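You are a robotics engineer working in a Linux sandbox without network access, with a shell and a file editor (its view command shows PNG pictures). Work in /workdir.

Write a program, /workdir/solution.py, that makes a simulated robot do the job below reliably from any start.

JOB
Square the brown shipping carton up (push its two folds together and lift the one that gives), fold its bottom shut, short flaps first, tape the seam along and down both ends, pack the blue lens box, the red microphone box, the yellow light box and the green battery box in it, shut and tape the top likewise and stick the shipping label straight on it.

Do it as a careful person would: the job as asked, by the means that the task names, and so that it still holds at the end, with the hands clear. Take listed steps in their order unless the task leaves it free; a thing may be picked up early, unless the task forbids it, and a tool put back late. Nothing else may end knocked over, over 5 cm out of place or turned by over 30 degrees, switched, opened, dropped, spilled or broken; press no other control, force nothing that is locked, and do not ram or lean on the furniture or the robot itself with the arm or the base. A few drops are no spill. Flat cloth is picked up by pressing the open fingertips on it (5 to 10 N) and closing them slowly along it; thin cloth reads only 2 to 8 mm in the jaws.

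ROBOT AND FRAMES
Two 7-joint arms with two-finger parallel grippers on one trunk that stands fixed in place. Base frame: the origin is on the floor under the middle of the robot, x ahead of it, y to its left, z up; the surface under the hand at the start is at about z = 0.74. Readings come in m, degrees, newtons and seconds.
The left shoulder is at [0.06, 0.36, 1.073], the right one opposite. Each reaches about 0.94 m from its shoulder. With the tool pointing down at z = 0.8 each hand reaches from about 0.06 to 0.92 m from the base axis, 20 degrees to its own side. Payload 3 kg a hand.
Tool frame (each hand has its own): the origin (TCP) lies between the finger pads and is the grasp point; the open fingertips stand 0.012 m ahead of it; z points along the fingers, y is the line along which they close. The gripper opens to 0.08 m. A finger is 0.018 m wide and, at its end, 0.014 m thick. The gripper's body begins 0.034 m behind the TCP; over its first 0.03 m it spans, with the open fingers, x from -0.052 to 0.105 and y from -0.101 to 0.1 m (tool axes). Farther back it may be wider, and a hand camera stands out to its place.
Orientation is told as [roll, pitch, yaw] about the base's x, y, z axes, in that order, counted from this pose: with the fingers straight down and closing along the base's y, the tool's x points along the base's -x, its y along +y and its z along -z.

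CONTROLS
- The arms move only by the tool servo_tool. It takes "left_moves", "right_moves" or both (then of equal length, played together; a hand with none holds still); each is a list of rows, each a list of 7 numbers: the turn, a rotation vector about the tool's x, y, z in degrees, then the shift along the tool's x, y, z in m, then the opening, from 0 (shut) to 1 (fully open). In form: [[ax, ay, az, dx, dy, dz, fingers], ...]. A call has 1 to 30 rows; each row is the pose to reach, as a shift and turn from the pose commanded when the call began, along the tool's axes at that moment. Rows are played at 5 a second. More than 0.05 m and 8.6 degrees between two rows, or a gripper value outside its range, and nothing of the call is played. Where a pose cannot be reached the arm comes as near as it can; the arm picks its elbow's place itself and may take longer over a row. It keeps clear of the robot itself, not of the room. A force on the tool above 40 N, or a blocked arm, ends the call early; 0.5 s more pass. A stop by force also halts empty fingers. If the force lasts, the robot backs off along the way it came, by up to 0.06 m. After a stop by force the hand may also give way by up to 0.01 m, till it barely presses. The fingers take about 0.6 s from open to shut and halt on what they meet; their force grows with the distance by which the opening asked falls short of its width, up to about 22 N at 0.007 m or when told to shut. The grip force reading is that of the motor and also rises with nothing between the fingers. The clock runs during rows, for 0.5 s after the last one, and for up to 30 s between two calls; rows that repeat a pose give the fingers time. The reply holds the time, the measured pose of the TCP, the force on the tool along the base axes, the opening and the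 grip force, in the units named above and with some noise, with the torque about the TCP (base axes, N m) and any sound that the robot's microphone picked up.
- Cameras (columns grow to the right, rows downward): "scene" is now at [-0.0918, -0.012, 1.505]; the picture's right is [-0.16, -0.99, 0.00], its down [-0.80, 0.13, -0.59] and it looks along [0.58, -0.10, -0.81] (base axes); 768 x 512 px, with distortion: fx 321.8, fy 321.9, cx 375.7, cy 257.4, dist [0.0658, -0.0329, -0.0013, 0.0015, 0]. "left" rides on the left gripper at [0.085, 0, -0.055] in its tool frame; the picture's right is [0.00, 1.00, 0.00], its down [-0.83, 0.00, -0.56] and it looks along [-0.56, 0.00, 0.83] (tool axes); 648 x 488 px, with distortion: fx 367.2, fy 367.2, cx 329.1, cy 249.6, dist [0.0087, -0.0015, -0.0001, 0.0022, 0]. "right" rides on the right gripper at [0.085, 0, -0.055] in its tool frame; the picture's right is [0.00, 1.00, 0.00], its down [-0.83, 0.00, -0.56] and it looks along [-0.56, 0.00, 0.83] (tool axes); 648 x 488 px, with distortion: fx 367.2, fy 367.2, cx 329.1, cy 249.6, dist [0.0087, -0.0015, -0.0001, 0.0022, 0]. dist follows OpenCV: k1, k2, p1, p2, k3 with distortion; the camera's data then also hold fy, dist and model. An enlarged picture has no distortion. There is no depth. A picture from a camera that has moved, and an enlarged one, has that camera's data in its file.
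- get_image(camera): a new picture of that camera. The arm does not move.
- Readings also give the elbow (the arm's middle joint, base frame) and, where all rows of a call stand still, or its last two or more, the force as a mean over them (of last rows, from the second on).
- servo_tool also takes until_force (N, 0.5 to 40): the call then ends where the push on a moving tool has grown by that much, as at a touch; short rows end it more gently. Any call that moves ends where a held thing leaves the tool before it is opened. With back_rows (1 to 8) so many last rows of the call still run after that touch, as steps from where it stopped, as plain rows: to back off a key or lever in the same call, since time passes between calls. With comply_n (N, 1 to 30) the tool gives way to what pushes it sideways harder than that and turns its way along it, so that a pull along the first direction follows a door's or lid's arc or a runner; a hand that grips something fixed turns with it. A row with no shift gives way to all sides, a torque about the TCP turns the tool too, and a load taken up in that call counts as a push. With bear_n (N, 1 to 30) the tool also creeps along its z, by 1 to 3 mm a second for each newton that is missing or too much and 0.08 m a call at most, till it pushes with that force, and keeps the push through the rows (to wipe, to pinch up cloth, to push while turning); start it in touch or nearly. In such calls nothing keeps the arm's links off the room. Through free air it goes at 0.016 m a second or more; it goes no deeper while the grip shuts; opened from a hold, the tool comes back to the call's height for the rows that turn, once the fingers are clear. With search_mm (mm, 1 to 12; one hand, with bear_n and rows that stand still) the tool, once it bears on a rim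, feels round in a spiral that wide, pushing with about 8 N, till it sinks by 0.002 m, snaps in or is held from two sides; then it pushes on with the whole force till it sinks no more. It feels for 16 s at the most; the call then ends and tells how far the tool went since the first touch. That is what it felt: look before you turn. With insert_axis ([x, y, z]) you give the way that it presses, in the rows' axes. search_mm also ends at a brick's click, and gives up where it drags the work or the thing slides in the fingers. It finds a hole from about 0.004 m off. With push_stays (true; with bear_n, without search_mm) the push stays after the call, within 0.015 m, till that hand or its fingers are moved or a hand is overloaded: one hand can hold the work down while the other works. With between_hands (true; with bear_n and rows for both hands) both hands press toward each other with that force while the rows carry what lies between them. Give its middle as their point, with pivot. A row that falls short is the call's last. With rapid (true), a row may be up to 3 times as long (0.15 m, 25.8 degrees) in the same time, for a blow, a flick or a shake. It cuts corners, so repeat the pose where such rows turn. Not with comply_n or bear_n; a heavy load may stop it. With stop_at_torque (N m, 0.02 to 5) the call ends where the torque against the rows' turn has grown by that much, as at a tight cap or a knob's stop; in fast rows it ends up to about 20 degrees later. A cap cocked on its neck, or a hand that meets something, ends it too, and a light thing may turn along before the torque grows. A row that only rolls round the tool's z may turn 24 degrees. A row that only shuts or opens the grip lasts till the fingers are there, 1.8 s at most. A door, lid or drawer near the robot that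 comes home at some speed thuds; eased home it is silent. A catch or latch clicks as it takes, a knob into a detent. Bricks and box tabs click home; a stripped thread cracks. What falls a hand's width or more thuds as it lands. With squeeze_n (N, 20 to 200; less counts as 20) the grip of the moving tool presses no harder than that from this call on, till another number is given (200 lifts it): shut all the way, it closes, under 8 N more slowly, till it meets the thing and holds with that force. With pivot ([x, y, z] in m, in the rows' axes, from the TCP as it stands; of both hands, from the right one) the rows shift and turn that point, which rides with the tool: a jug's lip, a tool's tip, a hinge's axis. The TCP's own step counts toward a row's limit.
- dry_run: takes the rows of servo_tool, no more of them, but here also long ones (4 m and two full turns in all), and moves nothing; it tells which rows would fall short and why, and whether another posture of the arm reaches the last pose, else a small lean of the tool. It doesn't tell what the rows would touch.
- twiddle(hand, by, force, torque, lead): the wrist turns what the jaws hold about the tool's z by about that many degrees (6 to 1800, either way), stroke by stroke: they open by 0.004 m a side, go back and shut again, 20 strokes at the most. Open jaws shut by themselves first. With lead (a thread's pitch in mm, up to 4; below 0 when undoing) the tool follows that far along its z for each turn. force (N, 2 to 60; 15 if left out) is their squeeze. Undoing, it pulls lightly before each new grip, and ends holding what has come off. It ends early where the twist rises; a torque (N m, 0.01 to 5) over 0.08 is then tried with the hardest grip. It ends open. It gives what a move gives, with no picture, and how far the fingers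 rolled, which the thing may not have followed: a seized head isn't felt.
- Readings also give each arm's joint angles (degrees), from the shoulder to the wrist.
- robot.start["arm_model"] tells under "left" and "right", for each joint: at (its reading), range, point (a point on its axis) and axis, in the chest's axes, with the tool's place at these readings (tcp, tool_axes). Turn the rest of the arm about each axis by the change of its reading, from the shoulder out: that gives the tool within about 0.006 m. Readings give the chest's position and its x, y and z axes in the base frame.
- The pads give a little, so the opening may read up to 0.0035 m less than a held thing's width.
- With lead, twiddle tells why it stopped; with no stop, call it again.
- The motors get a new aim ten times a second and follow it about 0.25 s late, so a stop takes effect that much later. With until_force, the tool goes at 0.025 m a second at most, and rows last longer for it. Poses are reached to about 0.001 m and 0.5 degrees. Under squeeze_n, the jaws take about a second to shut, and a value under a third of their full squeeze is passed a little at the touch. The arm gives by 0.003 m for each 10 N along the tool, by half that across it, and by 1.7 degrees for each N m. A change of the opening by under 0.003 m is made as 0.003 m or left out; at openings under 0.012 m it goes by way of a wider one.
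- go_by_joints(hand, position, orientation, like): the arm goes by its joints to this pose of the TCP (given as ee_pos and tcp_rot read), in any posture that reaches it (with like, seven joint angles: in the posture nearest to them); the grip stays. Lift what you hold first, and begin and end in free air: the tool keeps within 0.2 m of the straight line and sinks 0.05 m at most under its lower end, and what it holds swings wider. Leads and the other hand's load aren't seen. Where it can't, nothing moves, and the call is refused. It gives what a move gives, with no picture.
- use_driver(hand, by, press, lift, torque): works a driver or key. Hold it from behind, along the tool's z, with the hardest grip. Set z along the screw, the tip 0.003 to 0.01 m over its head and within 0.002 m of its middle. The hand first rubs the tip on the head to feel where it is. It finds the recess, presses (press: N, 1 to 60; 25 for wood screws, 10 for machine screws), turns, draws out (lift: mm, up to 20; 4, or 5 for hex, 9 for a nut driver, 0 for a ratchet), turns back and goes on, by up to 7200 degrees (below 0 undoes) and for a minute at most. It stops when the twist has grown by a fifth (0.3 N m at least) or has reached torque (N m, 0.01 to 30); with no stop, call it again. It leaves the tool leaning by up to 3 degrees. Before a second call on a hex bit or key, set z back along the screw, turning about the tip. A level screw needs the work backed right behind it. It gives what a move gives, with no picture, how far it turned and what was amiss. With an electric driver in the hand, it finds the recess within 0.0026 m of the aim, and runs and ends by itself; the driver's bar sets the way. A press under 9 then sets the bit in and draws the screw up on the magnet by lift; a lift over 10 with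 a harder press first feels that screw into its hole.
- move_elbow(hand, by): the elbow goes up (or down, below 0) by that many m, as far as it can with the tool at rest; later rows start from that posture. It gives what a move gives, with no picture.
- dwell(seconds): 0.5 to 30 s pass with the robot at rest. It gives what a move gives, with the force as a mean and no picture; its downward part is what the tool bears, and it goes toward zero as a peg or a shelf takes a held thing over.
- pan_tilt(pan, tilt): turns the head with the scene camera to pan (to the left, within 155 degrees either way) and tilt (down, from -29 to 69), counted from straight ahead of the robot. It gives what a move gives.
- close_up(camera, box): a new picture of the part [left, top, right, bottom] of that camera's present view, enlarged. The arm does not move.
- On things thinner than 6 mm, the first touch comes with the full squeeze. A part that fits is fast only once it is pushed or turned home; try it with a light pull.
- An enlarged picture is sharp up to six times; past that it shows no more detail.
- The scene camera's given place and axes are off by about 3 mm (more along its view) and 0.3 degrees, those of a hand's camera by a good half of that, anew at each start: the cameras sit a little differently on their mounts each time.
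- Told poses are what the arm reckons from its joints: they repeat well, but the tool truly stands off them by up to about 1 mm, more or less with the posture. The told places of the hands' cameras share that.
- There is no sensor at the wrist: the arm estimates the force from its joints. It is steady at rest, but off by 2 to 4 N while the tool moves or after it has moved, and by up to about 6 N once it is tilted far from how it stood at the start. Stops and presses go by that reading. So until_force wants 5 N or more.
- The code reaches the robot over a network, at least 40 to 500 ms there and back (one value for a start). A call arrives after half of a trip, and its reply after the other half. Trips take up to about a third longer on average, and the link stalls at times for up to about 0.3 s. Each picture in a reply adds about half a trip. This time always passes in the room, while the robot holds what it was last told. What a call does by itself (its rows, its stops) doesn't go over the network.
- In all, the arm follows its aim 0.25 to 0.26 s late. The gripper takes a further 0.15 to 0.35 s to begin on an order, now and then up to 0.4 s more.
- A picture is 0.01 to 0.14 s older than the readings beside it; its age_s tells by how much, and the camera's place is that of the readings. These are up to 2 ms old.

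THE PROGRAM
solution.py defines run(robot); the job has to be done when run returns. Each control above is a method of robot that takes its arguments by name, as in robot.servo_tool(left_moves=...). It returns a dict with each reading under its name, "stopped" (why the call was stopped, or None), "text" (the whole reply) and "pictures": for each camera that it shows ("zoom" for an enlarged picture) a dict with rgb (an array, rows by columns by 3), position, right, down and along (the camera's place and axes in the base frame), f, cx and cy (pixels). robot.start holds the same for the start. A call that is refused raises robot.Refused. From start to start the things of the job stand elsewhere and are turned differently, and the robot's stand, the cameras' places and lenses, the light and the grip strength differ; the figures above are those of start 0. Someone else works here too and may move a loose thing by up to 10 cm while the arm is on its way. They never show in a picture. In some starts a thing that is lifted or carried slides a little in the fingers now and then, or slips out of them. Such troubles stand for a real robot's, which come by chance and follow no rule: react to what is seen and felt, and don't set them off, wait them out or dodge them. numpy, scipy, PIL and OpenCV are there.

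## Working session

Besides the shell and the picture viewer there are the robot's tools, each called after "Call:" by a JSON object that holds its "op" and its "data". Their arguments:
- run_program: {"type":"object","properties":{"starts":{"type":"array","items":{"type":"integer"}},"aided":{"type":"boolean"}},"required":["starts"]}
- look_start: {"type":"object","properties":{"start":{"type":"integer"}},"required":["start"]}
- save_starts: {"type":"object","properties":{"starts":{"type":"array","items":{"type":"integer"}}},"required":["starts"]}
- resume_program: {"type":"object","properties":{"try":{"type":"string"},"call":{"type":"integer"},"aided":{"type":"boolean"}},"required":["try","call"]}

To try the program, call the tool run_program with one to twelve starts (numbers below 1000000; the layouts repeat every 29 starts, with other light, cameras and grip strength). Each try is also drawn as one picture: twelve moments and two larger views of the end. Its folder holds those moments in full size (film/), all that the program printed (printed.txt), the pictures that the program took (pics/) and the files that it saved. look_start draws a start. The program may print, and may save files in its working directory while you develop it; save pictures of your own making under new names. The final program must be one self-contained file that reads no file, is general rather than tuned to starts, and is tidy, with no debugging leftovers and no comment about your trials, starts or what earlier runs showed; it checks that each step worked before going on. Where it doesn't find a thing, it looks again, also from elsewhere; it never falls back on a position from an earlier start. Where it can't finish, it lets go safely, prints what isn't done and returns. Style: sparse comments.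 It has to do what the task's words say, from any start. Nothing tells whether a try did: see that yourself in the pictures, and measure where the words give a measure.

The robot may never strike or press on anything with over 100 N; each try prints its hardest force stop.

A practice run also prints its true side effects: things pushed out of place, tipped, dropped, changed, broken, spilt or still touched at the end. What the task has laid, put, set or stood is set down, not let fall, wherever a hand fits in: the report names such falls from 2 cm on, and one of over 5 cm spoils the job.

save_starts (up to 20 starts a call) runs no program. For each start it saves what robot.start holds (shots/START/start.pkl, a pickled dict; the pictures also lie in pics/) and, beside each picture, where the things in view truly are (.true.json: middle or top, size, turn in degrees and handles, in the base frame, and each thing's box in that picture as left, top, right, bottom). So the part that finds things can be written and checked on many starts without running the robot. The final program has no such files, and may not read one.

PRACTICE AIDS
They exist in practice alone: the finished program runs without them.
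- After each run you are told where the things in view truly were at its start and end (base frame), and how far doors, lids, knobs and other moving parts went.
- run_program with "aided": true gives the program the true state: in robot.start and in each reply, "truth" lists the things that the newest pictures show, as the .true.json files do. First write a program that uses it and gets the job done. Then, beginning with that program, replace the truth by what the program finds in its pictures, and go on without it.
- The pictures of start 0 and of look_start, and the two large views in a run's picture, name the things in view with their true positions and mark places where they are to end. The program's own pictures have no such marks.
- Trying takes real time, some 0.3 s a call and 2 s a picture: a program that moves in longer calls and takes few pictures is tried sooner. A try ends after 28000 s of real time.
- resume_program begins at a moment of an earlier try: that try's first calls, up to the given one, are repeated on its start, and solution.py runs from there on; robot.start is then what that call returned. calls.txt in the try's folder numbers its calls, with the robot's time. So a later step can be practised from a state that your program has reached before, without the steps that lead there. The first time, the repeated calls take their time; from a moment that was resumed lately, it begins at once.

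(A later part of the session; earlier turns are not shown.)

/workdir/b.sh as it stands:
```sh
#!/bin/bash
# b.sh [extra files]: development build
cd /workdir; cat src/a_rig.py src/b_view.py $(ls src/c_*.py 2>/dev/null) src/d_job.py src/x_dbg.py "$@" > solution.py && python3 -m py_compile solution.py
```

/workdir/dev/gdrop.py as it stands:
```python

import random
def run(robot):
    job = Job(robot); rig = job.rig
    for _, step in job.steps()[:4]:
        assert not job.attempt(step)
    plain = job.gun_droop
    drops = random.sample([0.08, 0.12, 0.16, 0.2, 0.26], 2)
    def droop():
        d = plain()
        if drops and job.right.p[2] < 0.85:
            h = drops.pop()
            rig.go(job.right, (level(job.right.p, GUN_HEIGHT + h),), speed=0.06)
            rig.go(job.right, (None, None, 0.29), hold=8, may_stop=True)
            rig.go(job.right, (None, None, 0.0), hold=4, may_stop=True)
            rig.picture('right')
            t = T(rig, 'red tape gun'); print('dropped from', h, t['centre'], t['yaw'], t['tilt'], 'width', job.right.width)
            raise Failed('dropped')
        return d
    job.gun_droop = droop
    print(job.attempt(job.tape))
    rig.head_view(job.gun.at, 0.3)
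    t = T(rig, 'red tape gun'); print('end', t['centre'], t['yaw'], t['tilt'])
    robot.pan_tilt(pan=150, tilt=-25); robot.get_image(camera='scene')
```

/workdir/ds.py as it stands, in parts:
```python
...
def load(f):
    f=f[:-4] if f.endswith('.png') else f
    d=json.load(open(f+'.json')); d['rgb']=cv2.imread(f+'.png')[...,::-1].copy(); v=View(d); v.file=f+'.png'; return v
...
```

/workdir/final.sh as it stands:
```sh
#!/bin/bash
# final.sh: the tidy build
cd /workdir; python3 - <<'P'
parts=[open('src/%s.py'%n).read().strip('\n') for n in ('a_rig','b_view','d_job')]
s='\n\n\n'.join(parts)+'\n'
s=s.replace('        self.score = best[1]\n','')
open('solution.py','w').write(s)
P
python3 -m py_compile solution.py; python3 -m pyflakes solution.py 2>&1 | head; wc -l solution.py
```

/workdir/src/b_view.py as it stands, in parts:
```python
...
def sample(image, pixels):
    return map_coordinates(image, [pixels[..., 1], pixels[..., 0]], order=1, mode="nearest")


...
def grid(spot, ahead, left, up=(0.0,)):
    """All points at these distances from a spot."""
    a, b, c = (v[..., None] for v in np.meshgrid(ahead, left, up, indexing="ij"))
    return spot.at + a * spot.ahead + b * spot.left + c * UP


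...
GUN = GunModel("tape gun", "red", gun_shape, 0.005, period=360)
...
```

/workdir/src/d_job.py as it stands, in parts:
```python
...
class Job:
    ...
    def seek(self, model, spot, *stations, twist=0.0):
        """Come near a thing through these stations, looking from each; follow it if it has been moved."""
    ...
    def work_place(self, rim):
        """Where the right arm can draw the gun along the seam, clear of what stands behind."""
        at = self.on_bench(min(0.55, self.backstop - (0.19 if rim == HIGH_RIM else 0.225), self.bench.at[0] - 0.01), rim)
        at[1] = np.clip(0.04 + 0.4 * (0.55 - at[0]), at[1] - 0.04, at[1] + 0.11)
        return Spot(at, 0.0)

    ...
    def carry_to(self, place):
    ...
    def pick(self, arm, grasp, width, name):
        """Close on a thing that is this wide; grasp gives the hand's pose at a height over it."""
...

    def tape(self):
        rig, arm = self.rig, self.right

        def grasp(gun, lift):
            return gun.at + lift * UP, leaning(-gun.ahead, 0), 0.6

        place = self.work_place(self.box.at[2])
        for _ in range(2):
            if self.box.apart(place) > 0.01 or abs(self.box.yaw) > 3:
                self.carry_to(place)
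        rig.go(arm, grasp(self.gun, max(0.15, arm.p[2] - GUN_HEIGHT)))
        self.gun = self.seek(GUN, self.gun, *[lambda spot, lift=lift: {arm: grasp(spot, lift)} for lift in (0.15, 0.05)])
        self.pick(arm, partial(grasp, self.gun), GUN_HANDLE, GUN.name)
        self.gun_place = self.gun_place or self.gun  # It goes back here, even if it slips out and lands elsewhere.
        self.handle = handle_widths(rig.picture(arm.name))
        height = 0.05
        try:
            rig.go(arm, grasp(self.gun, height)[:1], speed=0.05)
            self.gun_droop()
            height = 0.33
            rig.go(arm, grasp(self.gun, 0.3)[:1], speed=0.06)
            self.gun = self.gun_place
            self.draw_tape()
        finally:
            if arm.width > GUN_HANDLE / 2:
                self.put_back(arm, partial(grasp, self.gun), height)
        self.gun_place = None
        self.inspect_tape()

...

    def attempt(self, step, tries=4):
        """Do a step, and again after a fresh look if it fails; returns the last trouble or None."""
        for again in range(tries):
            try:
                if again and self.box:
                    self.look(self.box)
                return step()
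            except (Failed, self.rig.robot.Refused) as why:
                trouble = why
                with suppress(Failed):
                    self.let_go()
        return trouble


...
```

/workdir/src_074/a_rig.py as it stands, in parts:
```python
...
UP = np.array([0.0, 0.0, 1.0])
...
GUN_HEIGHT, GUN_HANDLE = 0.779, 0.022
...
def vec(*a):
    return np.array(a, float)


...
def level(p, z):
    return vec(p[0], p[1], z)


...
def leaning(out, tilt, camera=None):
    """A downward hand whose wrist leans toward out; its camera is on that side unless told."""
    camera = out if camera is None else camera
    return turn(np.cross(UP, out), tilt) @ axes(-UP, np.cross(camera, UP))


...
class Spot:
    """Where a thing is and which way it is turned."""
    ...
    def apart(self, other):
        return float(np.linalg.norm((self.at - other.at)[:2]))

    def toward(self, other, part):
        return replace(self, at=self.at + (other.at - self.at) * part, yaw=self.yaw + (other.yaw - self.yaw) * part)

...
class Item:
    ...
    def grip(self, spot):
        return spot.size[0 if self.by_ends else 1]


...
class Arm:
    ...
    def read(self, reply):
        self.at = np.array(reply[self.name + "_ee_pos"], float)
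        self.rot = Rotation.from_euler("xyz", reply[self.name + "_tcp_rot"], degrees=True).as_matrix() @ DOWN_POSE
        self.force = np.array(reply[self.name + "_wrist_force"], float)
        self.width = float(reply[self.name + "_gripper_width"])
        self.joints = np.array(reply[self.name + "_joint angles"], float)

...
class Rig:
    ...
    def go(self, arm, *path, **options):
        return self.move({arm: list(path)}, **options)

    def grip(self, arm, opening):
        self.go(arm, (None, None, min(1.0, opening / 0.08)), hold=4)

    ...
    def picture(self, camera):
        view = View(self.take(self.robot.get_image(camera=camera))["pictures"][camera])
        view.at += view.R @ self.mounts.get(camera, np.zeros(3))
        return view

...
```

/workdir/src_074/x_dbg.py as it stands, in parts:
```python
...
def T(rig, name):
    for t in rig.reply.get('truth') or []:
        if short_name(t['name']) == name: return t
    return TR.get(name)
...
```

Call:
{"op": "run_program", "data": {"starts": [322,323,301,304,310,312], "aided": true}}

```text
start 322: the program ran to its end; ended at 194 s after 119 calls; force stops 0; side effects: none; picture: runs/084_start322/film.png
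truly, at the start (base frame, m): brown shipping carton middle [0.591, 0.013, 0.742], turned -89.0 degrees; blue lens box middle [0.676, 0.331, 0.766], turned -86.0 degrees; brown shipping carton inside top [0.547, 0.012, 0.823], turned -89.0 degrees; red microphone box middle [0.649, 0.243, 0.76], turned -2.0 degrees; yellow light box middle [0.543, 0.334, 0.759], turned 3.0 degrees; green battery box middle [0.525, 0.244, 0.758], turned -5.0 degrees; shipping label middle [0.662, -0.453, 0.825], turned -90.0 degrees; shallow goods tray middle [0.597, 0.29, 0.747], turned -90.0 degrees; brown shipping carton back bottom flap middle [0.502, -0.148, 0.751], turned to 0.0 degrees (shut 90.0, open 0.0); brown shipping carton back wall middle [0.593, -0.147, 0.751], turned to 178.0 degrees (shut 90.0, open 0.0); brown shipping carton back top flap middle [0.684, -0.146, 0.751], turned to 0.0 degrees (shut 90.0, open 0.0); brown shipping carton front bottom flap middle [0.5, 0.012, 0.742], turned to 0.0 degrees (shut 90.0, open 0.0); brown shipping carton left bottom flap middle [0.504, 0.042, 0.748], turned to 0.0 degrees (shut 90.0, open 0.0); brown shipping carton left wall middle [0.591, 0.043, 0.748], turned to 2.0 degrees (shut 90.0, open 0.0); red tape gun middle [0.602, -0.328, 0.779], turned 0.0 degrees; brown shipping carton front top flap middle [0.683, 0.014, 0.742], turned to 0.0 degrees (shut 90.0, open 0.0)
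truly, at the end (base frame, m): brown shipping carton middle [0.554, 0.122, 0.871], turned -180.0 degrees; shipping label middle [0.662, -0.453, 0.825], turned -90.0 degrees; brown shipping carton front bottom flap middle [0.554, 0.094, 0.952], turned to 43.0 degrees (shut 90.0, open 0.0); brown shipping carton right bottom flap middle [0.48, 0.038, 0.917], turned to 91.5 degrees (shut 90.0, open 0.0); brown shipping carton back bottom flap middle [0.548, -0.014, 0.952], turned to 42.8 degrees (shut 90.0, open 0.0); brown shipping carton right wall middle [0.439, 0.04, 0.871], turned to 87.6 degrees (shut 90.0, open 0.0); brown shipping carton left wall middle [0.663, 0.04, 0.871], turned to 87.6 degrees (shut 90.0, open 0.0); red tape gun middle [0.598, -0.352, 0.779], turned 10.0 degrees; label feeder middle [0.688, -0.453, 0.787], turned -90.0 degrees; brown shipping carton front top flap middle [0.554, 0.121, 0.78], turned to 1.0 degrees (shut 90.0, open 0.0); packing tool board middle [0.602, -0.39, 0.745], turned -90.0 degrees; brown shipping carton back wall middle [0.548, -0.042, 0.871], turned to 92.4 degrees (shut 90.0, open 0.0); shallow goods tray middle [0.597, 0.29, 0.747], turned -90.0 degrees; brown shipping carton right top flap middle [0.439, 0.04, 0.784], turned to 0.2 degrees (shut 90.0, open 0.0); brown shipping carton left top flap middle [0.663, 0.04, 0.784], turned to 0.0 degrees (shut 90.0, open 0.0); brown shipping carton back top flap middle [0.548, -0.042, 0.78], turned to 0.0 degrees (shut 90.0, open 0.0)
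truly, parts that move: brown shipping carton back bottom flap turns from 90 (shut) to 0 (open) degrees: 0 at the start, 0 to 86 on the way, 42.8 at the end; brown shipping carton back wall turns from 90 (shut) to 0 (open) degrees: 178 at the start, 45 to 178 on the way, 92.4 at the end; brown shipping carton back top flap turns from 90 (shut) to 0 (open) degrees: 0 at the start, -0.3 to 0.3 on the way, 0 at the end; brown shipping carton front bottom flap turns from 90 (shut) to 0 (open) degrees: 0 at the start, 0 to 85.9 on the way, 43 at the end; brown shipping carton left bottom flap turns from 90 (shut) to 0 (open) degrees: 0 at the start, 0 to 172 on the way, 92.7 at the end; brown shipping carton left wall turns from 90 (shut) to 0 (open) degrees: 2 at the start, 2 to 135 on the way, 87.6 at the end; brown shipping carton front top flap turns from 90 (shut) to 0 (open) degrees: 0 at the start, 0 to 1.6 on the way, 1 at the end; brown shipping carton right wall turns from 90 (shut) to 0 (open) degrees: 2 at the start, 2 to 135 on the way, 87.6 at the end
dropped from 0.2 [0.598, -0.352, 0.779] 10.0 0 width 0.0
failed: dropped
failed: stopped in row 12 (right hand): the force on the tool changed by as much as was asked; the commanded pose now lies on the row's line, as far along as the tool got
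failed: stopped in row 12 (right hand): the force on the tool changed by as much as was asked; the commanded pose now lies on the row's line, as far along as the tool got
failed: stopped in row 12 (right hand): the force on the tool changed by as much as was asked; the commanded pose now lies on the row's line, as far along as the tool got
stopped in row 12 (right hand): the force on the tool changed by as much as was asked; the commanded pose now lies on the row's line, as far along as the tool got
end [0.598, -0.352, 0.779] 10.0 0

start 323: the program ran to its end; ended at 242 s after 128 calls; force stops 0; side effects: none; picture: runs/084_start323/film.png
truly, at the start (base frame, m): brown shipping carton middle [0.462, 0.079, 0.742], turned -87.0 degrees; blue lens box middle [0.516, 0.378, 0.766], turned -86.0 degrees; brown shipping carton inside top [0.417, 0.077, 0.823], turned -87.0 degrees; red microphone box middle [0.49, 0.29, 0.76], turned -2.0 degrees; yellow light box middle [0.383, 0.38, 0.759], turned 3.0 degrees; green battery box middle [0.366, 0.29, 0.758], turned -5.0 degrees; shipping label middle [0.505, -0.406, 0.825], turned -90.0 degrees; brown shipping carton back wall middle [0.47, -0.08, 0.751], turned to 178.0 degrees (shut 90.0, open 0.0); brown shipping carton back top flap middle [0.561, -0.076, 0.751], turned to 0.0 degrees (shut 90.0, open 0.0); brown shipping carton back bottom flap middle [0.379, -0.085, 0.751], turned to 0.0 degrees (shut 90.0, open 0.0); shallow goods tray middle [0.438, 0.336, 0.747], turned -90.0 degrees; brown shipping carton left wall middle [0.46, 0.11, 0.748], turned to 2.0 degrees (shut 90.0, open 0.0); brown shipping carton front top flap middle [0.553, 0.084, 0.742], turned to 0.0 degrees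 (shut 90.0, open 0.0); brown shipping carton left top flap middle [0.548, 0.114, 0.748], turned to 0.0 degrees (shut 90.0, open 0.0); brown shipping carton front bottom flap middle [0.371, 0.075, 0.742], turned to 0.0 degrees (shut 90.0, open 0.0); red tape gun middle [0.445, -0.282, 0.779], turned 0.0 degrees
truly, at the end (base frame, m): brown shipping carton middle [0.5, 0.143, 0.871], turned -180.0 degrees; shipping label middle [0.505, -0.406, 0.825], turned -90.0 degrees; brown shipping carton front bottom flap middle [0.5, 0.115, 0.951], turned to 44.4 degrees (shut 90.0, open 0.0); brown shipping carton left bottom flap middle [0.568, 0.063, 0.915], turned to 94.2 degrees (shut 90.0, open 0.0); brown shipping carton right bottom flap middle [0.426, 0.06, 0.916], turned to 92.9 degrees (shut 90.0, open 0.0); brown shipping carton back bottom flap middle [0.494, 0.008, 0.951], turned to 43.8 degrees (shut 90.0, open 0.0); brown shipping carton left wall middle [0.609, 0.061, 0.871], turned to 87.6 degrees (shut 90.0, open 0.0); red tape gun middle [0.453, -0.287, 0.779], turned 11.0 degrees; brown shipping carton right wall middle [0.385, 0.061, 0.871], turned to 87.6 degrees (shut 90.0, open 0.0); label feeder middle [0.531, -0.407, 0.787], turned -90.0 degrees; brown shipping carton front top flap middle [0.5, 0.143, 0.78], turned to 0.3 degrees (shut 90.0, open 0.0); packing tool board middle [0.445, -0.344, 0.745], turned -90.0 degrees; brown shipping carton back wall middle [0.494, -0.02, 0.871], turned to 92.4 degrees (shut 90.0, open 0.0); brown shipping carton left top flap middle [0.609, 0.061, 0.784], turned to 0.0 degrees (shut 90.0, open 0.0); brown shipping carton right top flap middle [0.385, 0.062, 0.784], turned to 0.2 degrees (shut 90.0, open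 0.0); brown shipping carton back top flap middle [0.494, -0.02, 0.78], turned to 0.9 degrees (shut 90.0, open 0.0)
truly, parts that move: brown shipping carton back wall turns from 90 (shut) to 0 (open) degrees: 178 at the start, 45 to 178 on the way, 92.4 at the end; brown shipping carton back top flap turns from 90 (shut) to 0 (open) degrees: 0 at the start, 0 to 0.9 on the way, 0.9 at the end; brown shipping carton back bottom flap turns from 90 (shut) to 0 (open) degrees: 0 at the start, 0 to 86.4 on the way, 43.8 at the end; brown shipping carton left wall turns from 90 (shut) to 0 (open) degrees: 2 at the start, 2 to 135 on the way, 87.6 at the end; brown shipping carton front top flap turns from 90 (shut) to 0 (open) degrees: 0 at the start, 0 to 0.6 on the way, 0.3 at the end; brown shipping carton left top flap turns from 90 (shut) to 0 (open) degrees: 0 at the start, 0 to 0 on the way, 0 at the end; brown shipping carton front bottom flap turns from 90 (shut) to 0 (open) degrees: 0 at the start, 0 to 87.2 on the way, 44.4 at the end; brown shipping carton right wall turns from 90 (shut) to 0 (open) degrees: 2 at the start, 2 to 135 on the way, 87.6 at the end
dropped from 0.16 [0.445, -0.283, 0.779] 0.0 0 width 0.0
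failed: dropped
dropped from 0.08 [0.453, -0.287, 0.779] 11.0 0 width 0.0
failed: dropped
failed: stopped in row 10 (right hand): the force on the tool changed by as much as was asked; the commanded pose now lies on the row's line, as far along as the tool got
failed: stopped in row 10 (right hand): the force on the tool changed by as much as was asked; the commanded pose now lies on the row's line, as far along as the tool got
stopped in row 10 (right hand): the force on the tool changed by as much as was asked; the commanded pose now lies on the row's line, as far along as the tool got
end [0.453, -0.287, 0.779] 11.0 0

start 301: the program ran to its end; ended at 212 s after 128 calls; force stops 2, the hardest at 44 N; side effects: none; picture: runs/084_start301/film.png
truly, at the start (base frame, m): brown shipping carton middle [0.458, 0.138, 0.742], turned -101.0 degrees; blue lens box middle [0.566, 0.414, 0.766], turned -87.0 degrees; brown shipping carton inside top [0.414, 0.146, 0.823], turned -101.0 degrees; red microphone box middle [0.539, 0.326, 0.76], turned -3.0 degrees; yellow light box middle [0.433, 0.418, 0.759], turned 2.0 degrees; green battery box middle [0.415, 0.328, 0.758], turned -6.0 degrees; shipping label middle [0.548, -0.37, 0.825], turned -91.0 degrees; brown shipping carton back top flap middle [0.518, -0.036, 0.751], turned to 0.0 degrees (shut 90.0, open 0.0); brown shipping carton front top flap middle [0.548, 0.121, 0.742], turned to 0.0 degrees (shut 90.0, open 0.0); brown shipping carton left top flap middle [0.55, 0.151, 0.748], turned to 0.0 degrees (shut 90.0, open 0.0); carton leaflet middle [0.864, 0.076, 0.873], turned -92.0 degrees; brown shipping carton back wall middle [0.428, -0.019, 0.751], turned to 178.0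 degrees (shut 90.0, open 0.0); brown shipping carton left wall middle [0.464, 0.168, 0.748], turned to 2.0 degrees (shut 90.0, open 0.0); shallow goods tray middle [0.487, 0.373, 0.747], turned -91.0 degrees; red tape gun middle [0.489, -0.245, 0.779], turned -1.0 degrees; brown shipping carton back bottom flap middle [0.338, -0.002, 0.751], turned to 0.0 degrees (shut 90.0, open 0.0)
truly, at the end (base frame, m): brown shipping carton middle [0.542, 0.126, 0.871], turned 180.0 degrees; brown shipping carton inside top [0.542, 0.044, 0.916], turned 180.0 degrees; yellow light box middle [0.433, 0.418, 0.759], turned 2.0 degrees; green battery box middle [0.415, 0.328, 0.758], turned -6.0 degrees; shipping label middle [0.548, -0.37, 0.825], turned -91.0 degrees; brown shipping carton front bottom flap middle [0.542, 0.098, 0.951], turned to 43.9 degrees (shut 90.0, open 0.0); brown shipping carton left bottom flap middle [0.61, 0.046, 0.916], turned to 93.7 degrees (shut 90.0, open 0.0); brown shipping carton right bottom flap middle [0.468, 0.042, 0.917], turned to 92.3 degrees (shut 90.0, open 0.0); brown shipping carton back bottom flap middle [0.536, -0.01, 0.952], turned to 42.7 degrees (shut 90.0, open 0.0); red tape gun middle [0.506, -0.265, 0.779], turned 48.0 degrees; brown shipping carton left wall middle [0.651, 0.044, 0.871], turned to 87.6 degrees (shut 90.0, open 0.0); brown shipping carton right wall middle [0.427, 0.044, 0.871], turned to 87.6 degrees (shut 90.0, open 0.0); label feeder middle [0.574, -0.37, 0.787], turned -91.0 degrees; brown shipping carton back wall middle [0.536, -0.038, 0.871], turned to 92.4 degrees (shut 90.0, open 0.0); brown shipping carton front top flap middle [0.542, 0.125, 0.78], turned to 0.5 degrees (shut 90.0, open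 0.0); packing tool board middle [0.489, -0.307, 0.745], turned -91.0 degrees
truly, parts that move: brown shipping carton back top flap turns from 90 (shut) to 0 (open) degrees: 0 at the start, 0 to 1 on the way, 0.5 at the end; brown shipping carton front top flap turns from 90 (shut) to 0 (open) degrees: 0 at the start, 0 to 0.9 on the way, 0.5 at the end; brown shipping carton left top flap turns from 90 (shut) to 0 (open) degrees: 0 at the start, 0 to 0 on the way, 0 at the end; brown shipping carton back wall turns from 90 (shut) to 0 (open) degrees: 178 at the start, 45 to 178 on the way, 92.4 at the end; brown shipping carton left wall turns from 90 (shut) to 0 (open) degrees: 2 at the start, 2 to 135 on the way, 87.6 at the end; brown shipping carton back bottom flap turns from 90 (shut) to 0 (open) degrees: 0 at the start, 0 to 85.2 on the way, 42.7 at the end; brown shipping carton left bottom flap turns from 90 (shut) to 0 (open) degrees: 0 at the start, 0 to 172 on the way, 93.7 at the end; brown shipping carton right top flap turns from 90 (shut) to 0 (open) degrees: -0 at the start, -0 to 0.3 on the way, 0.3 at the end
dropped from 0.08 [0.486, -0.261, 0.779] 5.0 0 width 0.0
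failed: dropped
dropped from 0.26 [0.506, -0.265, 0.779] 48.0 0 width 0.0
failed: dropped
failed: stopped in row 4 (right hand): the force on the tool passed its limit at 40 N (the readings are from after the stop); the commanded pose is now the measured one
failed: stopped in row 4 (right hand): the force on the tool passed its limit at 44 N (the readings are from after the stop); the commanded pose is now the measured one
stopped in row 4 (right hand): the force on the tool passed its limit at 44 N (the readings are from after the stop); the commanded pose is now the measured one
end [0.506, -0.265, 0.779] 48.0 0

start 304: the program ran to its end; ended at 267 s after 127 calls; force stops 0; side effects: none; picture: runs/084_start304/film.png
truly, at the start (base frame, m): brown shipping carton middle [0.447, 0.134, 0.742], turned -88.0 degrees; blue lens box middle [0.508, 0.437, 0.766], turned -86.0 degrees; brown shipping carton inside top [0.402, 0.132, 0.823], turned -88.0 degrees; red microphone box middle [0.482, 0.349, 0.76], turned -2.0 degrees; yellow light box middle [0.375, 0.439, 0.759], turned 3.0 degrees; green battery box middle [0.358, 0.349, 0.758], turned -5.0 degrees; shipping label middle [0.5, -0.347, 0.825], turned -90.0 degrees; shallow goods tray middle [0.43, 0.395, 0.747], turned -90.0 degrees; brown shipping carton back top flap middle [0.545, -0.022, 0.751], turned to 0.0 degrees (shut 90.0, open 0.0); carton leaflet middle [0.813, 0.099, 0.873], turned -90.0 degrees; brown shipping carton back wall middle [0.454, -0.026, 0.751], turned to 178.0 degrees (shut 90.0, open 0.0); brown shipping carton left bottom flap middle [0.358, 0.16, 0.748], turned to 0.0 degrees (shut 90.0, open 0.0); brown shipping carton front top flap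 middle [0.538, 0.138, 0.742], turned to 0.0 degrees (shut 90.0, open 0.0); brown shipping carton left wall middle [0.446, 0.164, 0.748], turned to 2.0 degrees (shut 90.0, open 0.0); brown shipping carton left top flap middle [0.533, 0.168, 0.748], turned to 0.0 degrees (shut 90.0, open 0.0); brown shipping carton front bottom flap middle [0.356, 0.13, 0.742], turned to 0.0 degrees (shut 90.0, open 0.0)
truly, at the end (base frame, m): brown shipping carton middle [0.492, 0.146, 0.871], turned -180.0 degrees; brown shipping carton inside top [0.492, 0.065, 0.916], turned -180.0 degrees; shipping label middle [0.5, -0.347, 0.825], turned -90.0 degrees; brown shipping carton front bottom flap middle [0.492, 0.118, 0.951], turned to 44.3 degrees (shut 90.0, open 0.0); brown shipping carton left bottom flap middle [0.56, 0.066, 0.914], turned to 96.2 degrees (shut 90.0, open 0.0); brown shipping carton right bottom flap middle [0.418, 0.063, 0.916], turned to 93.5 degrees (shut 90.0, open 0.0); brown shipping carton back bottom flap middle [0.486, 0.011, 0.951], turned to 44.2 degrees (shut 90.0, open 0.0); brown shipping carton right wall middle [0.377, 0.064, 0.871], turned to 87.6 degrees (shut 90.0, open 0.0); red tape gun middle [0.437, -0.243, 0.779], turned 12.0 degrees; brown shipping carton left wall middle [0.601, 0.065, 0.871], turned to 87.6 degrees (shut 90.0, open 0.0); label feeder middle [0.526, -0.347, 0.787], turned -90.0 degrees; brown shipping carton back wall middle [0.486, -0.017, 0.871], turned to 92.4 degrees (shut 90.0, open 0.0); brown shipping carton front top flap middle [0.492, 0.146, 0.78], turned to 0.2 degrees (shut 90.0, open 0.0); packing tool board middle [0.44, -0.285, 0.745], turned -90.0 degrees; brown shipping carton right top flap middle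 [0.377, 0.065, 0.784], turned to 0.2 degrees (shut 90.0, open 0.0); brown shipping carton left top flap middle [0.601, 0.065, 0.784], turned to 0.0 degrees (shut 90.0, open 0.0)
truly, parts that move: brown shipping carton back top flap turns from 90 (shut) to 0 (open) degrees: 0 at the start, 0 to 0.9 on the way, 0.7 at the end; brown shipping carton back wall turns from 90 (shut) to 0 (open) degrees: 178 at the start, 45 to 178 on the way, 92.4 at the end; brown shipping carton left bottom flap turns from 90 (shut) to 0 (open) degrees: 0 at the start, 0 to 172 on the way, 96.2 at the end; brown shipping carton front top flap turns from 90 (shut) to 0 (open) degrees: 0 at the start, 0 to 0.4 on the way, 0.2 at the end; brown shipping carton left wall turns from 90 (shut) to 0 (open) degrees: 2 at the start, 2 to 135 on the way, 87.6 at the end; brown shipping carton left top flap turns from 90 (shut) to 0 (open) degrees: 0 at the start, 0 to 0 on the way, 0 at the end; brown shipping carton front bottom flap turns from 90 (shut) to 0 (open) degrees: 0 at the start, 0 to 86.5 on the way, 44.3 at the end; brown shipping carton right top flap turns from 90 (shut) to 0 (open) degrees: -0 at the start, -0 to 0.2 on the way, 0.2 at the end
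dropped from 0.26 [0.437, -0.243, 0.779] 12.0 0 width 0.0
failed: dropped
failed: stopped in row 10 (right hand): the force on the tool changed by as much as was asked; the commanded pose now lies on the row's line, as far along as the tool got
failed: stopped in row 10 (right hand): the force on the tool changed by as much as was asked; the commanded pose now lies on the row's line, as far along as the tool got
failed: stopped in row 10 (right hand): the force on the tool changed by as much as was asked; the commanded pose now lies on the row's line, as far along as the tool got
stopped in row 10 (right hand): the force on the tool changed by as much as was asked; the commanded pose now lies on the row's line, as far along as the tool got
end [0.437, -0.243, 0.779] 12.0 0

start 310: the program ran to its end; ended at 198 s after 120 calls; force stops 0; side effects: none; picture: runs/084_start310/film.png
truly, at the start (base frame, m): brown shipping carton middle [0.49, -0.016, 0.742], turned -76.0 degrees; blue lens box middle [0.568, 0.277, 0.766], turned -88.0 degrees; brown shipping carton inside top [0.447, -0.027, 0.823], turned -76.0 degrees; red microphone box middle [0.538, 0.19, 0.76], turned -4.0 degrees; yellow light box middle [0.435, 0.284, 0.759], turned 1.0 degrees; green battery box middle [0.414, 0.195, 0.758], turned -7.0 degrees; shipping label middle [0.53, -0.506, 0.825], turned -92.0 degrees; brown shipping carton back wall middle [0.528, -0.171, 0.751], turned to 178.0 degrees (shut 90.0, open 0.0); brown shipping carton back bottom flap middle [0.44, -0.193, 0.751], turned to 0.0 degrees (shut 90.0, open 0.0); red tape gun middle [0.474, -0.38, 0.779], turned -2.0 degrees; brown shipping carton back top flap middle [0.617, -0.15, 0.751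], turned to 0.0 degrees (shut 90.0, open 0.0); shallow goods tray middle [0.488, 0.238, 0.747], turned -92.0 degrees; packing tool board middle [0.473, -0.442, 0.745], turned -92.0 degrees; brown shipping carton front bottom flap middle [0.401, -0.038, 0.742], turned to 0.0 degrees (shut 90.0, open 0.0); label feeder middle [0.556, -0.507, 0.787], turned -92.0 degrees; brown shipping carton left wall middle [0.483, 0.013, 0.748], turned to 2.0 degrees (shut 90.0, open 0.0)
truly, at the end (base frame, m): brown shipping carton middle [0.539, 0.096, 0.871], turned 180.0 degrees; red microphone box middle [0.538, 0.19, 0.76], turned -4.0 degrees; shipping label middle [0.53, -0.506, 0.825], turned -92.0 degrees; brown shipping carton front bottom flap middle [0.539, 0.068, 0.952], turned to 43.3 degrees (shut 90.0, open 0.0); brown shipping carton right bottom flap middle [0.464, 0.013, 0.917], turned to 91.4 degrees (shut 90.0, open 0.0); brown shipping carton back bottom flap middle [0.532, -0.04, 0.952], turned to 43.6 degrees (shut 90.0, open 0.0); brown shipping carton right wall middle [0.424, 0.014, 0.871], turned to 87.6 degrees (shut 90.0, open 0.0); brown shipping carton left wall middle [0.647, 0.014, 0.871], turned to 87.6 degrees (shut 90.0, open 0.0); red tape gun middle [0.483, -0.387, 0.779], turned 4.0 degrees; label feeder middle [0.556, -0.507, 0.787], turned -92.0 degrees; brown shipping carton front top flap middle [0.539, 0.096, 0.78], turned to 0.5 degrees (shut 90.0, open 0.0); packing tool board middle [0.473, -0.442, 0.745], turned -92.0 degrees; brown shipping carton back wall middle [0.532, -0.068, 0.871], turned to 92.4 degrees (shut 90.0, open 0.0); shallow goods tray middle [0.488, 0.238, 0.747], turned -92.0 degrees; brown shipping carton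 right top flap middle [0.424, 0.014, 0.784], turned to 0.1 degrees (shut 90.0, open 0.0); brown shipping carton left top flap middle [0.647, 0.014, 0.784], turned to 0.0 degrees (shut 90.0, open 0.0)
truly, parts that move: brown shipping carton back wall turns from 90 (shut) to 0 (open) degrees: 178 at the start, 45 to 178 on the way, 92.4 at the end; brown shipping carton back bottom flap turns from 90 (shut) to 0 (open) degrees: 0 at the start, 0 to 87 on the way, 43.6 at the end; brown shipping carton back top flap turns from 90 (shut) to 0 (open) degrees: 0 at the start, -0.1 to 0.5 on the way, 0.1 at the end; brown shipping carton front bottom flap turns from 90 (shut) to 0 (open) degrees: 0 at the start, 0 to 86.6 on the way, 43.3 at the end; brown shipping carton left wall turns from 90 (shut) to 0 (open) degrees: 2 at the start, 2 to 135 on the way, 87.6 at the end; brown shipping carton left top flap turns from 90 (shut) to 0 (open) degrees: 0 at the start, 0 to 0 on the way, 0 at the end; brown shipping carton right bottom flap turns from 90 (shut) to 0 (open) degrees: -0 at the start, -0 to 172 on the way, 91.4 at the end; brown shipping carton right wall turns from 90 (shut) to 0 (open) degrees: 2 at the start, 2 to 135 on the way, 87.6 at the end
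dropped from 0.26 [0.483, -0.387, 0.779] 4.0 0 width 0.0
failed: dropped
failed: stopped in row 10 (right hand): the force on the tool changed by as much as was asked; the commanded pose now lies on the row's line, as far along as the tool got
failed: stopped in row 10 (right hand): the force on the tool changed by as much as was asked; the commanded pose now lies on the row's line, as far along as the tool got
failed: stopped in row 10 (right hand): the force on the tool changed by as much as was asked; the commanded pose now lies on the row's line, as far along as the tool got
stopped in row 10 (right hand): the force on the tool changed by as much as was asked; the commanded pose now lies on the row's line, as far along as the tool got
end [0.483, -0.387, 0.779] 4.0 0

start 312: the program ran to its end; ended at 306 s after 160 calls; force stops 0; side effects: none; picture: runs/084_start312/film.png
truly, at the start (base frame, m): brown shipping carton middle [0.5, 0.129, 0.742], turned -86.0 degrees; blue lens box middle [0.594, 0.415, 0.766], turned -89.0 degrees; brown shipping carton inside top [0.456, 0.126, 0.823], turned -86.0 degrees; red microphone box middle [0.562, 0.329, 0.76], turned -5.0 degrees; yellow light box middle [0.461, 0.425, 0.759], turned 0.0 degrees; green battery box middle [0.439, 0.336, 0.758], turned -8.0 degrees; shipping label middle [0.538, -0.367, 0.825], turned -93.0 degrees; brown shipping carton back top flap middle [0.603, -0.024, 0.751], turned to 0.0 degrees (shut 90.0, open 0.0); red tape gun middle [0.486, -0.239, 0.779], turned -3.0 degrees; brown shipping carton back wall middle [0.512, -0.031, 0.751], turned to 178.0 degrees (shut 90.0, open 0.0); shallow goods tray middle [0.513, 0.378, 0.747], turned -93.0 degrees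; label feeder middle [0.564, -0.368, 0.787], turned -93.0 degrees; brown shipping carton back bottom flap middle [0.421, -0.037, 0.751], turned to 0.0 degrees (shut 90.0, open 0.0); brown shipping carton front top flap middle [0.592, 0.135, 0.742], turned to 0.0 degrees (shut 90.0, open 0.0); packing tool board middle [0.482, -0.301, 0.745], turned -93.0 degrees; brown shipping carton left top flap middle [0.585, 0.165, 0.748], turned to 0.0 degrees (shut 90.0, open 0.0)
truly, at the end (base frame, m): brown shipping carton middle [0.556, 0.124, 0.871], turned -179.0 degrees; blue lens box middle [0.594, 0.415, 0.766], turned -89.0 degrees; brown shipping carton inside top [0.557, 0.042, 0.916], turned -179.0 degrees; red microphone box middle [0.562, 0.329, 0.76], turned -5.0 degrees; yellow light box middle [0.461, 0.425, 0.759], turned 0.0 degrees; green battery box middle [0.439, 0.336, 0.758], turned -8.0 degrees; shipping label middle [0.538, -0.367, 0.825], turned -93.0 degrees; brown shipping carton front bottom flap middle [0.557, 0.083, 0.922], turned to 90.4 degrees (shut 90.0, open 0.0); brown shipping carton back bottom flap middle [0.552, 0.001, 0.922], turned to 90.2 degrees (shut 90.0, open 0.0); brown shipping carton back wall middle [0.552, -0.04, 0.871], turned to 92.4 degrees (shut 90.0, open 0.0); brown shipping carton left bottom flap middle [0.625, 0.045, 0.916], turned to 93.2 degrees (shut 90.0, open 0.0); brown shipping carton right bottom flap middle [0.483, 0.039, 0.917], turned to 92.0 degrees (shut 90.0, open 0.0); brown shipping carton left wall middle [0.666, 0.044, 0.871], turned to 87.6 degrees (shut 90.0, open 0.0); brown shipping carton right wall middle [0.442, 0.04, 0.871], turned to 87.6 degrees (shut 90.0, open 0.0); red tape gun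 middle [0.486, -0.24, 0.779], turned -3.0 degrees; brown shipping carton front top flap middle [0.556, 0.123, 0.78], turned to 1.5 degrees (shut 90.0, open 0.0)
truly, parts that move: brown shipping carton back top flap turns from 90 (shut) to 0 (open) degrees: 0 at the start, -0.2 to 0.8 on the way, 0.5 at the end; brown shipping carton back wall turns from 90 (shut) to 0 (open) degrees: 178 at the start, 45 to 178 on the way, 92.4 at the end; brown shipping carton back bottom flap turns from 90 (shut) to 0 (open) degrees: 0 at the start, 0 to 90.4 on the way, 90.2 at the end; brown shipping carton front top flap turns from 90 (shut) to 0 (open) degrees: 0 at the start, 0 to 1.5 on the way, 1.5 at the end; brown shipping carton left top flap turns from 90 (shut) to 0 (open) degrees: 0 at the start, 0 to 0 on the way, 0 at the end; brown shipping carton left bottom flap turns from 90 (shut) to 0 (open) degrees: 0 at the start, 0 to 172 on the way, 93.2 at the end; brown shipping carton right wall turns from 90 (shut) to 0 (open) degrees: 2 at the start, 2 to 135 on the way, 87.6 at the end; brown shipping carton right bottom flap turns from 90 (shut) to 0 (open) degrees: -0 at the start, -0 to 172 on the way, 92 at the end
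dropped from 0.16 [0.485, -0.24, 0.779] -3.0 0 width 0.0
failed: dropped
dropped from 0.2 [0.487, -0.249, 0.779] 0.0 0 width 0.0
failed: dropped
None
end [0.486, -0.24, 0.779] -3.0 0
```

```bash
cd /workdir && ./final.sh >/dev/null; for s in 322 323 304 310 301; do echo == $s; grep -A1 "pick:98\|SEE tape" runs/084_start$s/log.txt | grep -v "^   q\|^--\|^   >" | sed 's/L\[[^R]*R/R/; s/ [bflr][bt]f=[-0-9]*//g' | tail -7 | cut -c1-170; done; ls runs/084_start310/pics/*.png | tail -14 | xargs -n1 basename | tr '\n' ' '; ls runs/084_start310/film; python3 - <<'E'
import json,glob
f=sorted(glob.glob('/workdir/shots/*/pics/*scene.true.json'))[0]
d=json.load(open(f))
for t in (d if isinstance(d,list) else d.get('things',d)):
    if any(k in t['name'] for k in('feeder','gun','label','board')): print(t)
E
grep -n "GUN_\|LABEL_" src/a_rig.py; grep -n "def gun_shape" -A8 src/b_view.py
```

```text
== 322
#100 165s seek:685 R[0.571,-0.374,0.829] F[2,0,0] w48  lw=88
   SEE tape gun 0.81 from guess [ 1. -0. -0.] err [-1.5  0.1 -0.3] 
#102 168s pick:981 R[0.571,-0.375,0.782] F[-1,0,0] w48 g0  lw=88
   SEE tape gun 0.92 from guess [-1. -0.  0.] err [-2.5 -0.1 -0. ] 
#111 182s seek:685 R[0.571,-0.374,0.828] F[2,-1,0] w48  lw=88
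   SEE tape gun 0.81 from guess [ 2.  0. -0.] err [-0.7  0.3 -0.3] 
#113 185s pick:981 R[0.572,-0.374,0.785] F[-1,-1,0] w48 g0  lw=88
== 323
#109 207s seek:685 R[0.427,-0.311,0.828] F[0,0,2] w48 
   SEE tape gun 0.81 from guess [ 1.  1. -0.] err [ 0.7 -0.8 -0. ] 
#111 210s pick:981 R[0.429,-0.31,0.791] F[-1,-1,4] w48 g0 
   SEE tape gun 0.91 from guess [-1. -1.  0.] err [-0.5 -1.4  0.1] 
#120 227s seek:685 R[0.428,-0.311,0.829] F[-2,-1,2] w48 
   SEE tape gun 0.81 from guess [ 1.  1. -0.] err [ 0.4 -0.8 -0. ] 
#122 230s pick:981 R[0.429,-0.311,0.791] F[-2,0,5] w48 g0 
== 304
#108 227s seek:685 R[0.41,-0.266,0.829] F[0,0,1] w48 
   SEE tape gun 0.81 from guess [ 2.  0. -0.] err [-0.8 -0.1  0. ] 
#110 231s pick:981 R[0.412,-0.266,0.79] F[0,0,2] w48 g0 
   SEE tape gun 0.92 from guess [-1. -0.  0.] err [-2.3 -0.2  0.2] 
#119 250s seek:685 R[0.41,-0.267,0.829] F[-1,1,0] w48 
   SEE tape gun 0.81 from guess [ 1.  0. -0.] err [-1.1 -0.1  0. ] 
#121 254s pick:981 R[0.411,-0.267,0.791] F[1,2,1] w48 g0 
== 310
#101 168s seek:685 R[0.452,-0.406,0.829] F[0,-1,0] w48  lw=88
   SEE tape gun 0.82 from guess [ 2.  0. -0.] err [-0.8  0.3  0.3] 
#103 171s pick:981 R[0.455,-0.406,0.791] F[0,0,4] w48 g0  lw=88
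   SEE tape gun 0.91 from guess [-2. -0.  0.] err [-2.4  0.   0.5] 
#112 185s seek:685 R[0.453,-0.406,0.828] F[1,0,2] w48  lw=88
   SEE tape gun 0.81 from guess [ 2.  1. -0.] err [-0.5  0.7  0.3] 
#114 188s pick:981 R[0.455,-0.406,0.79] F[-2,0,3] w48 g0  lw=88
== 301
#109 185s seek:683 R[0.5,-0.299,0.929] F[-2,0,-1] w48 
   SEE tape gun 0.90 from guess [-0. -1.  0.] err [-0.5 -1.8  0.3] 
#111 187s seek:685 R[0.499,-0.3,0.838] F[-3,-2,4] w48 
   SEE tape gun 0.82 from guess [ 40. -18.  43.] err [-0.3 -1.4  0.3] 
#120 201s seek:683 R[0.5,-0.299,0.929] F[-1,-1,0] w48 
   SEE tape gun 0.91 from guess [-0. -0.  0.] err [-0.6 -1.9  0.3] 
#122 203s seek:685 R[0.501,-0.299,0.838] F[-1,2,1] w48 
107_right.png 110_right.png 113_right.png 119_left.png 120_right.png 123_right.png 125_right.png 131_left.png 132_right.png 136_right.png 138_right.png 144_scene.png 145_zoom.png 147_scene.png 00_0s.png
01_11s.png
02_28s.png
03_42s.png
04_62s.png
05_85s.png
06_100s.png
07_120s.png
08_143s.png
09_162s.png
10_193s.png
11_198s.png
{'name': 'shipping label', 'centre': [0.492, -0.463, 0.825], 'size': [0.076, 0.114, 0.0], 'yaw': -92.0, 'tilt': 0, 'foot_top_z': [0.824, 0.826], 'box': [478, 200, 518, 232]}
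24:GUN_HEIGHT, GUN_HANDLE = 0.779, 0.022
25:GUN_ROLLER = (0.171, -0.0318)  # ahead of and beside the grasp point
26:LABEL_SIZE, LABEL_HEIGHT, LABEL_END = (0.114, 0.076), 0.825, 0.038
127:def gun_shape(spot):
128-    return [block(spot, (-0.123, 0.012), both_ways(GUN_HANDLE), (-0.013, 0.013)),
129-            disc(spot.at + 0.0663 * spot.ahead + 0.027 * spot.left, 0.036, (0.024, 0.026))]
130-
131-
132-def label_shape(spot):
133-    return [block(spot, *map(both_ways, LABEL_SIZE), (0.0,))]
134-
135-
```

View /workdir/runs/084_start310/film.png

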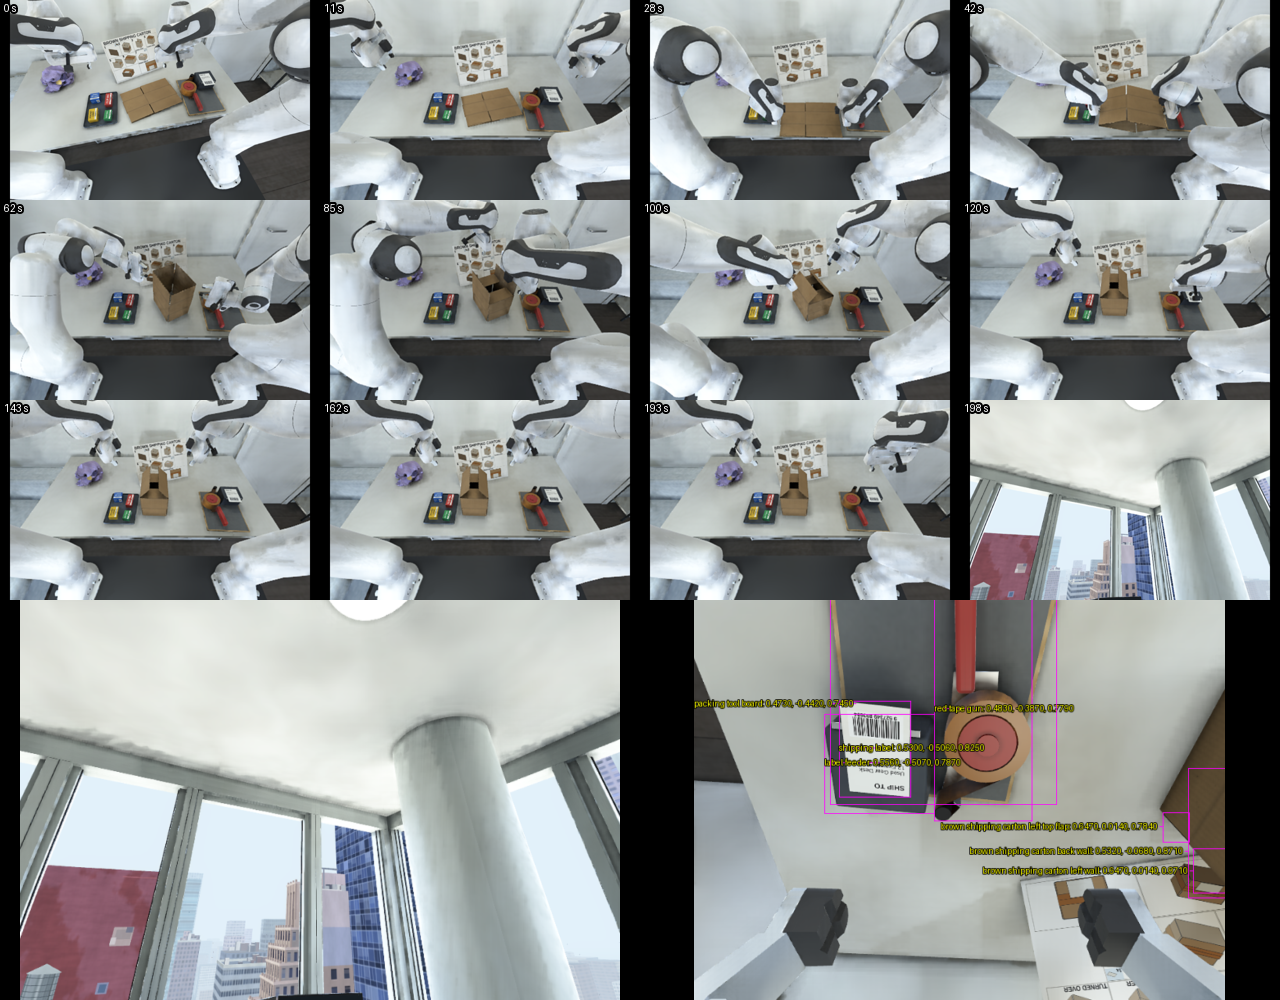

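```bash
cd /workdir && grep -n "^def grid" -A6 src/b_view.py; sed -n 88,116p src/a_rig.py; python3 - <<'E'
import json,glob
xs=[];fe=None
for f in sorted(glob.glob('/workdir/shots/*/pics/*.true.json')):
    d=json.load(open(f))
    for t in (d if isinstance(d,list) else d.get('things',d)):
        if 'feeder' in t['name']: fe=t
        if 'gun' in t['name']: xs.append(tuple(t['centre'][:2])); g=t
        if 'board' in t['name']: b=t
print(fe,g,b); print(sorted(set(xs)))
E
```

```text
103:def grid(spot, ahead, left, up=(0.0,)):
104-    """All points at these distances from a spot."""
105-    a, b, c = (v[..., None] for v in np.meshgrid(ahead, left, up, indexing="ij"))
106-    return spot.at + a * spot.ahead + b * spot.left + c * UP
107-
108-
109-def block(spot, ahead, left, up):

@dataclass
class Spot:
    """Where a thing is and which way it is turned."""
    at: np.ndarray
    yaw: float

    @property
    def ahead(self):
        return heading(self.yaw)

    @property
    def left(self):
        return heading(self.yaw + 90)

    def apart(self, other):
        return float(np.linalg.norm((self.at - other.at)[:2]))

    def toward(self, other, part):
        return replace(self, at=self.at + (other.at - self.at) * part, yaw=self.yaw + (other.yaw - self.yaw) * part)

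    def since(self, other):
        """The change from another spot, in millimetres and degrees."""
        return vec(*1000 * (self.at - other.at)[:2], self.yaw - other.yaw)

    def changed(self, by):
        return replace(self, at=self.at + level(by, 0) / 1000, yaw=self.yaw + by[2])


{'name': 'label feeder', 'centre': [0.721, -0.407, 0.787], 'size': [0.12, 0.118, 0.075], 'yaw': -91.0, 'tilt': 0, 'foot_top_z': [0.75, 0.825], 'box': [469, 208, 523, 249]} {'name': 'red tape gun', 'centre': [0.532, -0.278, 0.779], 'size': [0.307, 0.125, 0.058], 'yaw': -4.0, 'tilt': 0, 'foot_top_z': [0.75, 0.808], 'handles': [[0.438, -0.29, 0.779]], 'box': [443, 209, 497, 315]} {'name': 'packing tool board', 'centre': [0.443, -0.433, 0.745], 'size': [0.25, 0.33, 0.01], 'yaw': -93.0, 'tilt': 0, 'foot_top_z': [0.74, 0.75], 'box': [434, 216, 561, 316]}
[(0.44, -0.173), (0.442, -0.273), (0.446, -0.371), (0.451, -0.338), (0.454, -0.179), (0.474, -0.38), (0.486, -0.239), (0.489, -0.245), (0.49, -0.286), (0.49, -0.223), (0.49, -0.173), (0.5, -0.286), (0.532, -0.278), (0.533, -0.328), (0.535, -0.223), (0.54, -0.373), (0.584, -0.227), (0.602, -0.328), (0.636, -0.282), (0.642, -0.295), (0.69, -0.322)]
```

```bash
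cd /workdir && python3 - <<'E'
p='src/d_job.py'; s=open(p).read()
old=s[s.index("    def tape(self):"):s.index("        self.pick(arm, partial(grasp, self.gun), GUN_HANDLE, GUN.name)")]
new='''    def meets_feeder(self, back, width):
        """Whether something this wide, coming down so far back on the gun's handle, meets the label or its feeder."""
        points = grid(self.gun, vec(-0.02, 0.02) - back, np.linspace(-width / 2, width / 2, 21)) - self.label.at
        return ((np.abs(points @ self.label.ahead - 0.015) < 0.075) & (np.abs(points @ self.label.left) < 0.06)).any()

    def pull_gun(self):
        """Slide the gun away from the feeder by the top of its handle, the hand's body passing over the label."""
        rig, arm, gun, label = self.rig, self.right, self.gun, self.label
        back = next((back for back in (0.0, 0.03, 0.06) if not self.meets_feeder(back, 0.09)), 0.09)

        def grasp(spot, lift):
            return spot.at - back * spot.ahead + (0.016 + lift) * UP, leaning(-spot.ahead, 0), 0.5

        rig.go(arm, grasp(gun, 0.045), speed=0.1, slack=0.02)
        self.pick(arm, partial(grasp, gun), GUN_HANDLE, GUN.name)
        self.gun = Spot(level(label.at - 0.093 * label.ahead + 0.11 * label.left, GUN_HEIGHT), label.yaw)
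        rig.go(arm, *[grasp(gun.toward(self.gun, k / 3), 0.0)[:2] for k in (1, 2, 3)], speed=0.04, spin=15, hold=2, may_stop=True)
        rig.grip(arm, 0.04)
        rig.go(arm, (arm.p + 0.1 * UP,))

    def tape(self):
        rig, arm = self.rig, self.right

        def grasp(gun, lift):
            return gun.at + lift * UP, leaning(-gun.ahead, 0), 0.6

        place = self.work_place(self.box.at[2])
        for _ in range(2):
            if self.box.apart(place) > 0.01 or abs(self.box.yaw) > 3:
                self.carry_to(place)
        over, near = (lambda spot, lift=lift: {arm: grasp(spot, lift)} for lift in (0.15, 0.05))
        rig.go(arm, grasp(self.gun, max(0.15, arm.p[2] - GUN_HEIGHT)))
        for _ in range(3):
            self.gun = self.seek(GUN, self.gun, over)
            if not self.meets_feeder(0.0, 0.2):
                break
            self.pull_gun()
        self.gun = self.seek(GUN, self.gun, over, near)
'''
s=s.replace(old,new).replace("def attempt(self, step, tries=4)","def attempt(self, step, tries=6)")
open(p,'w').write(s)
E
sed -i 's/^def run(robot):$/def run(robot):/' dev/gdrop.py; python3 - <<'E'
p='/workdir/dev/gdrop.py'; s=open(p).read()
s=s.replace("random.sample([0.08, 0.12, 0.16, 0.2, 0.26], 2)","random.sample([0.08, 0.1, 0.12, 0.14, 0.16, 0.2, 0.26, 0.3], 6)").replace("job.attempt(job.tape)","job.attempt(job.tape, 12)")
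s=s.replace("    job.gun_droop = droop\n","""    job.gun_droop = droop
    pull = job.pull_gun
    def pulled():
        pull(); rig.picture('right'); t = T(rig, 'red tape gun'); print('  pulled to', t['centre'], t['yaw'], t['tilt'])
    job.pull_gun = pulled
""")
open(p,'w').write(s)
E
./b.sh dev/gdrop.py
```

```text
(no output)
```

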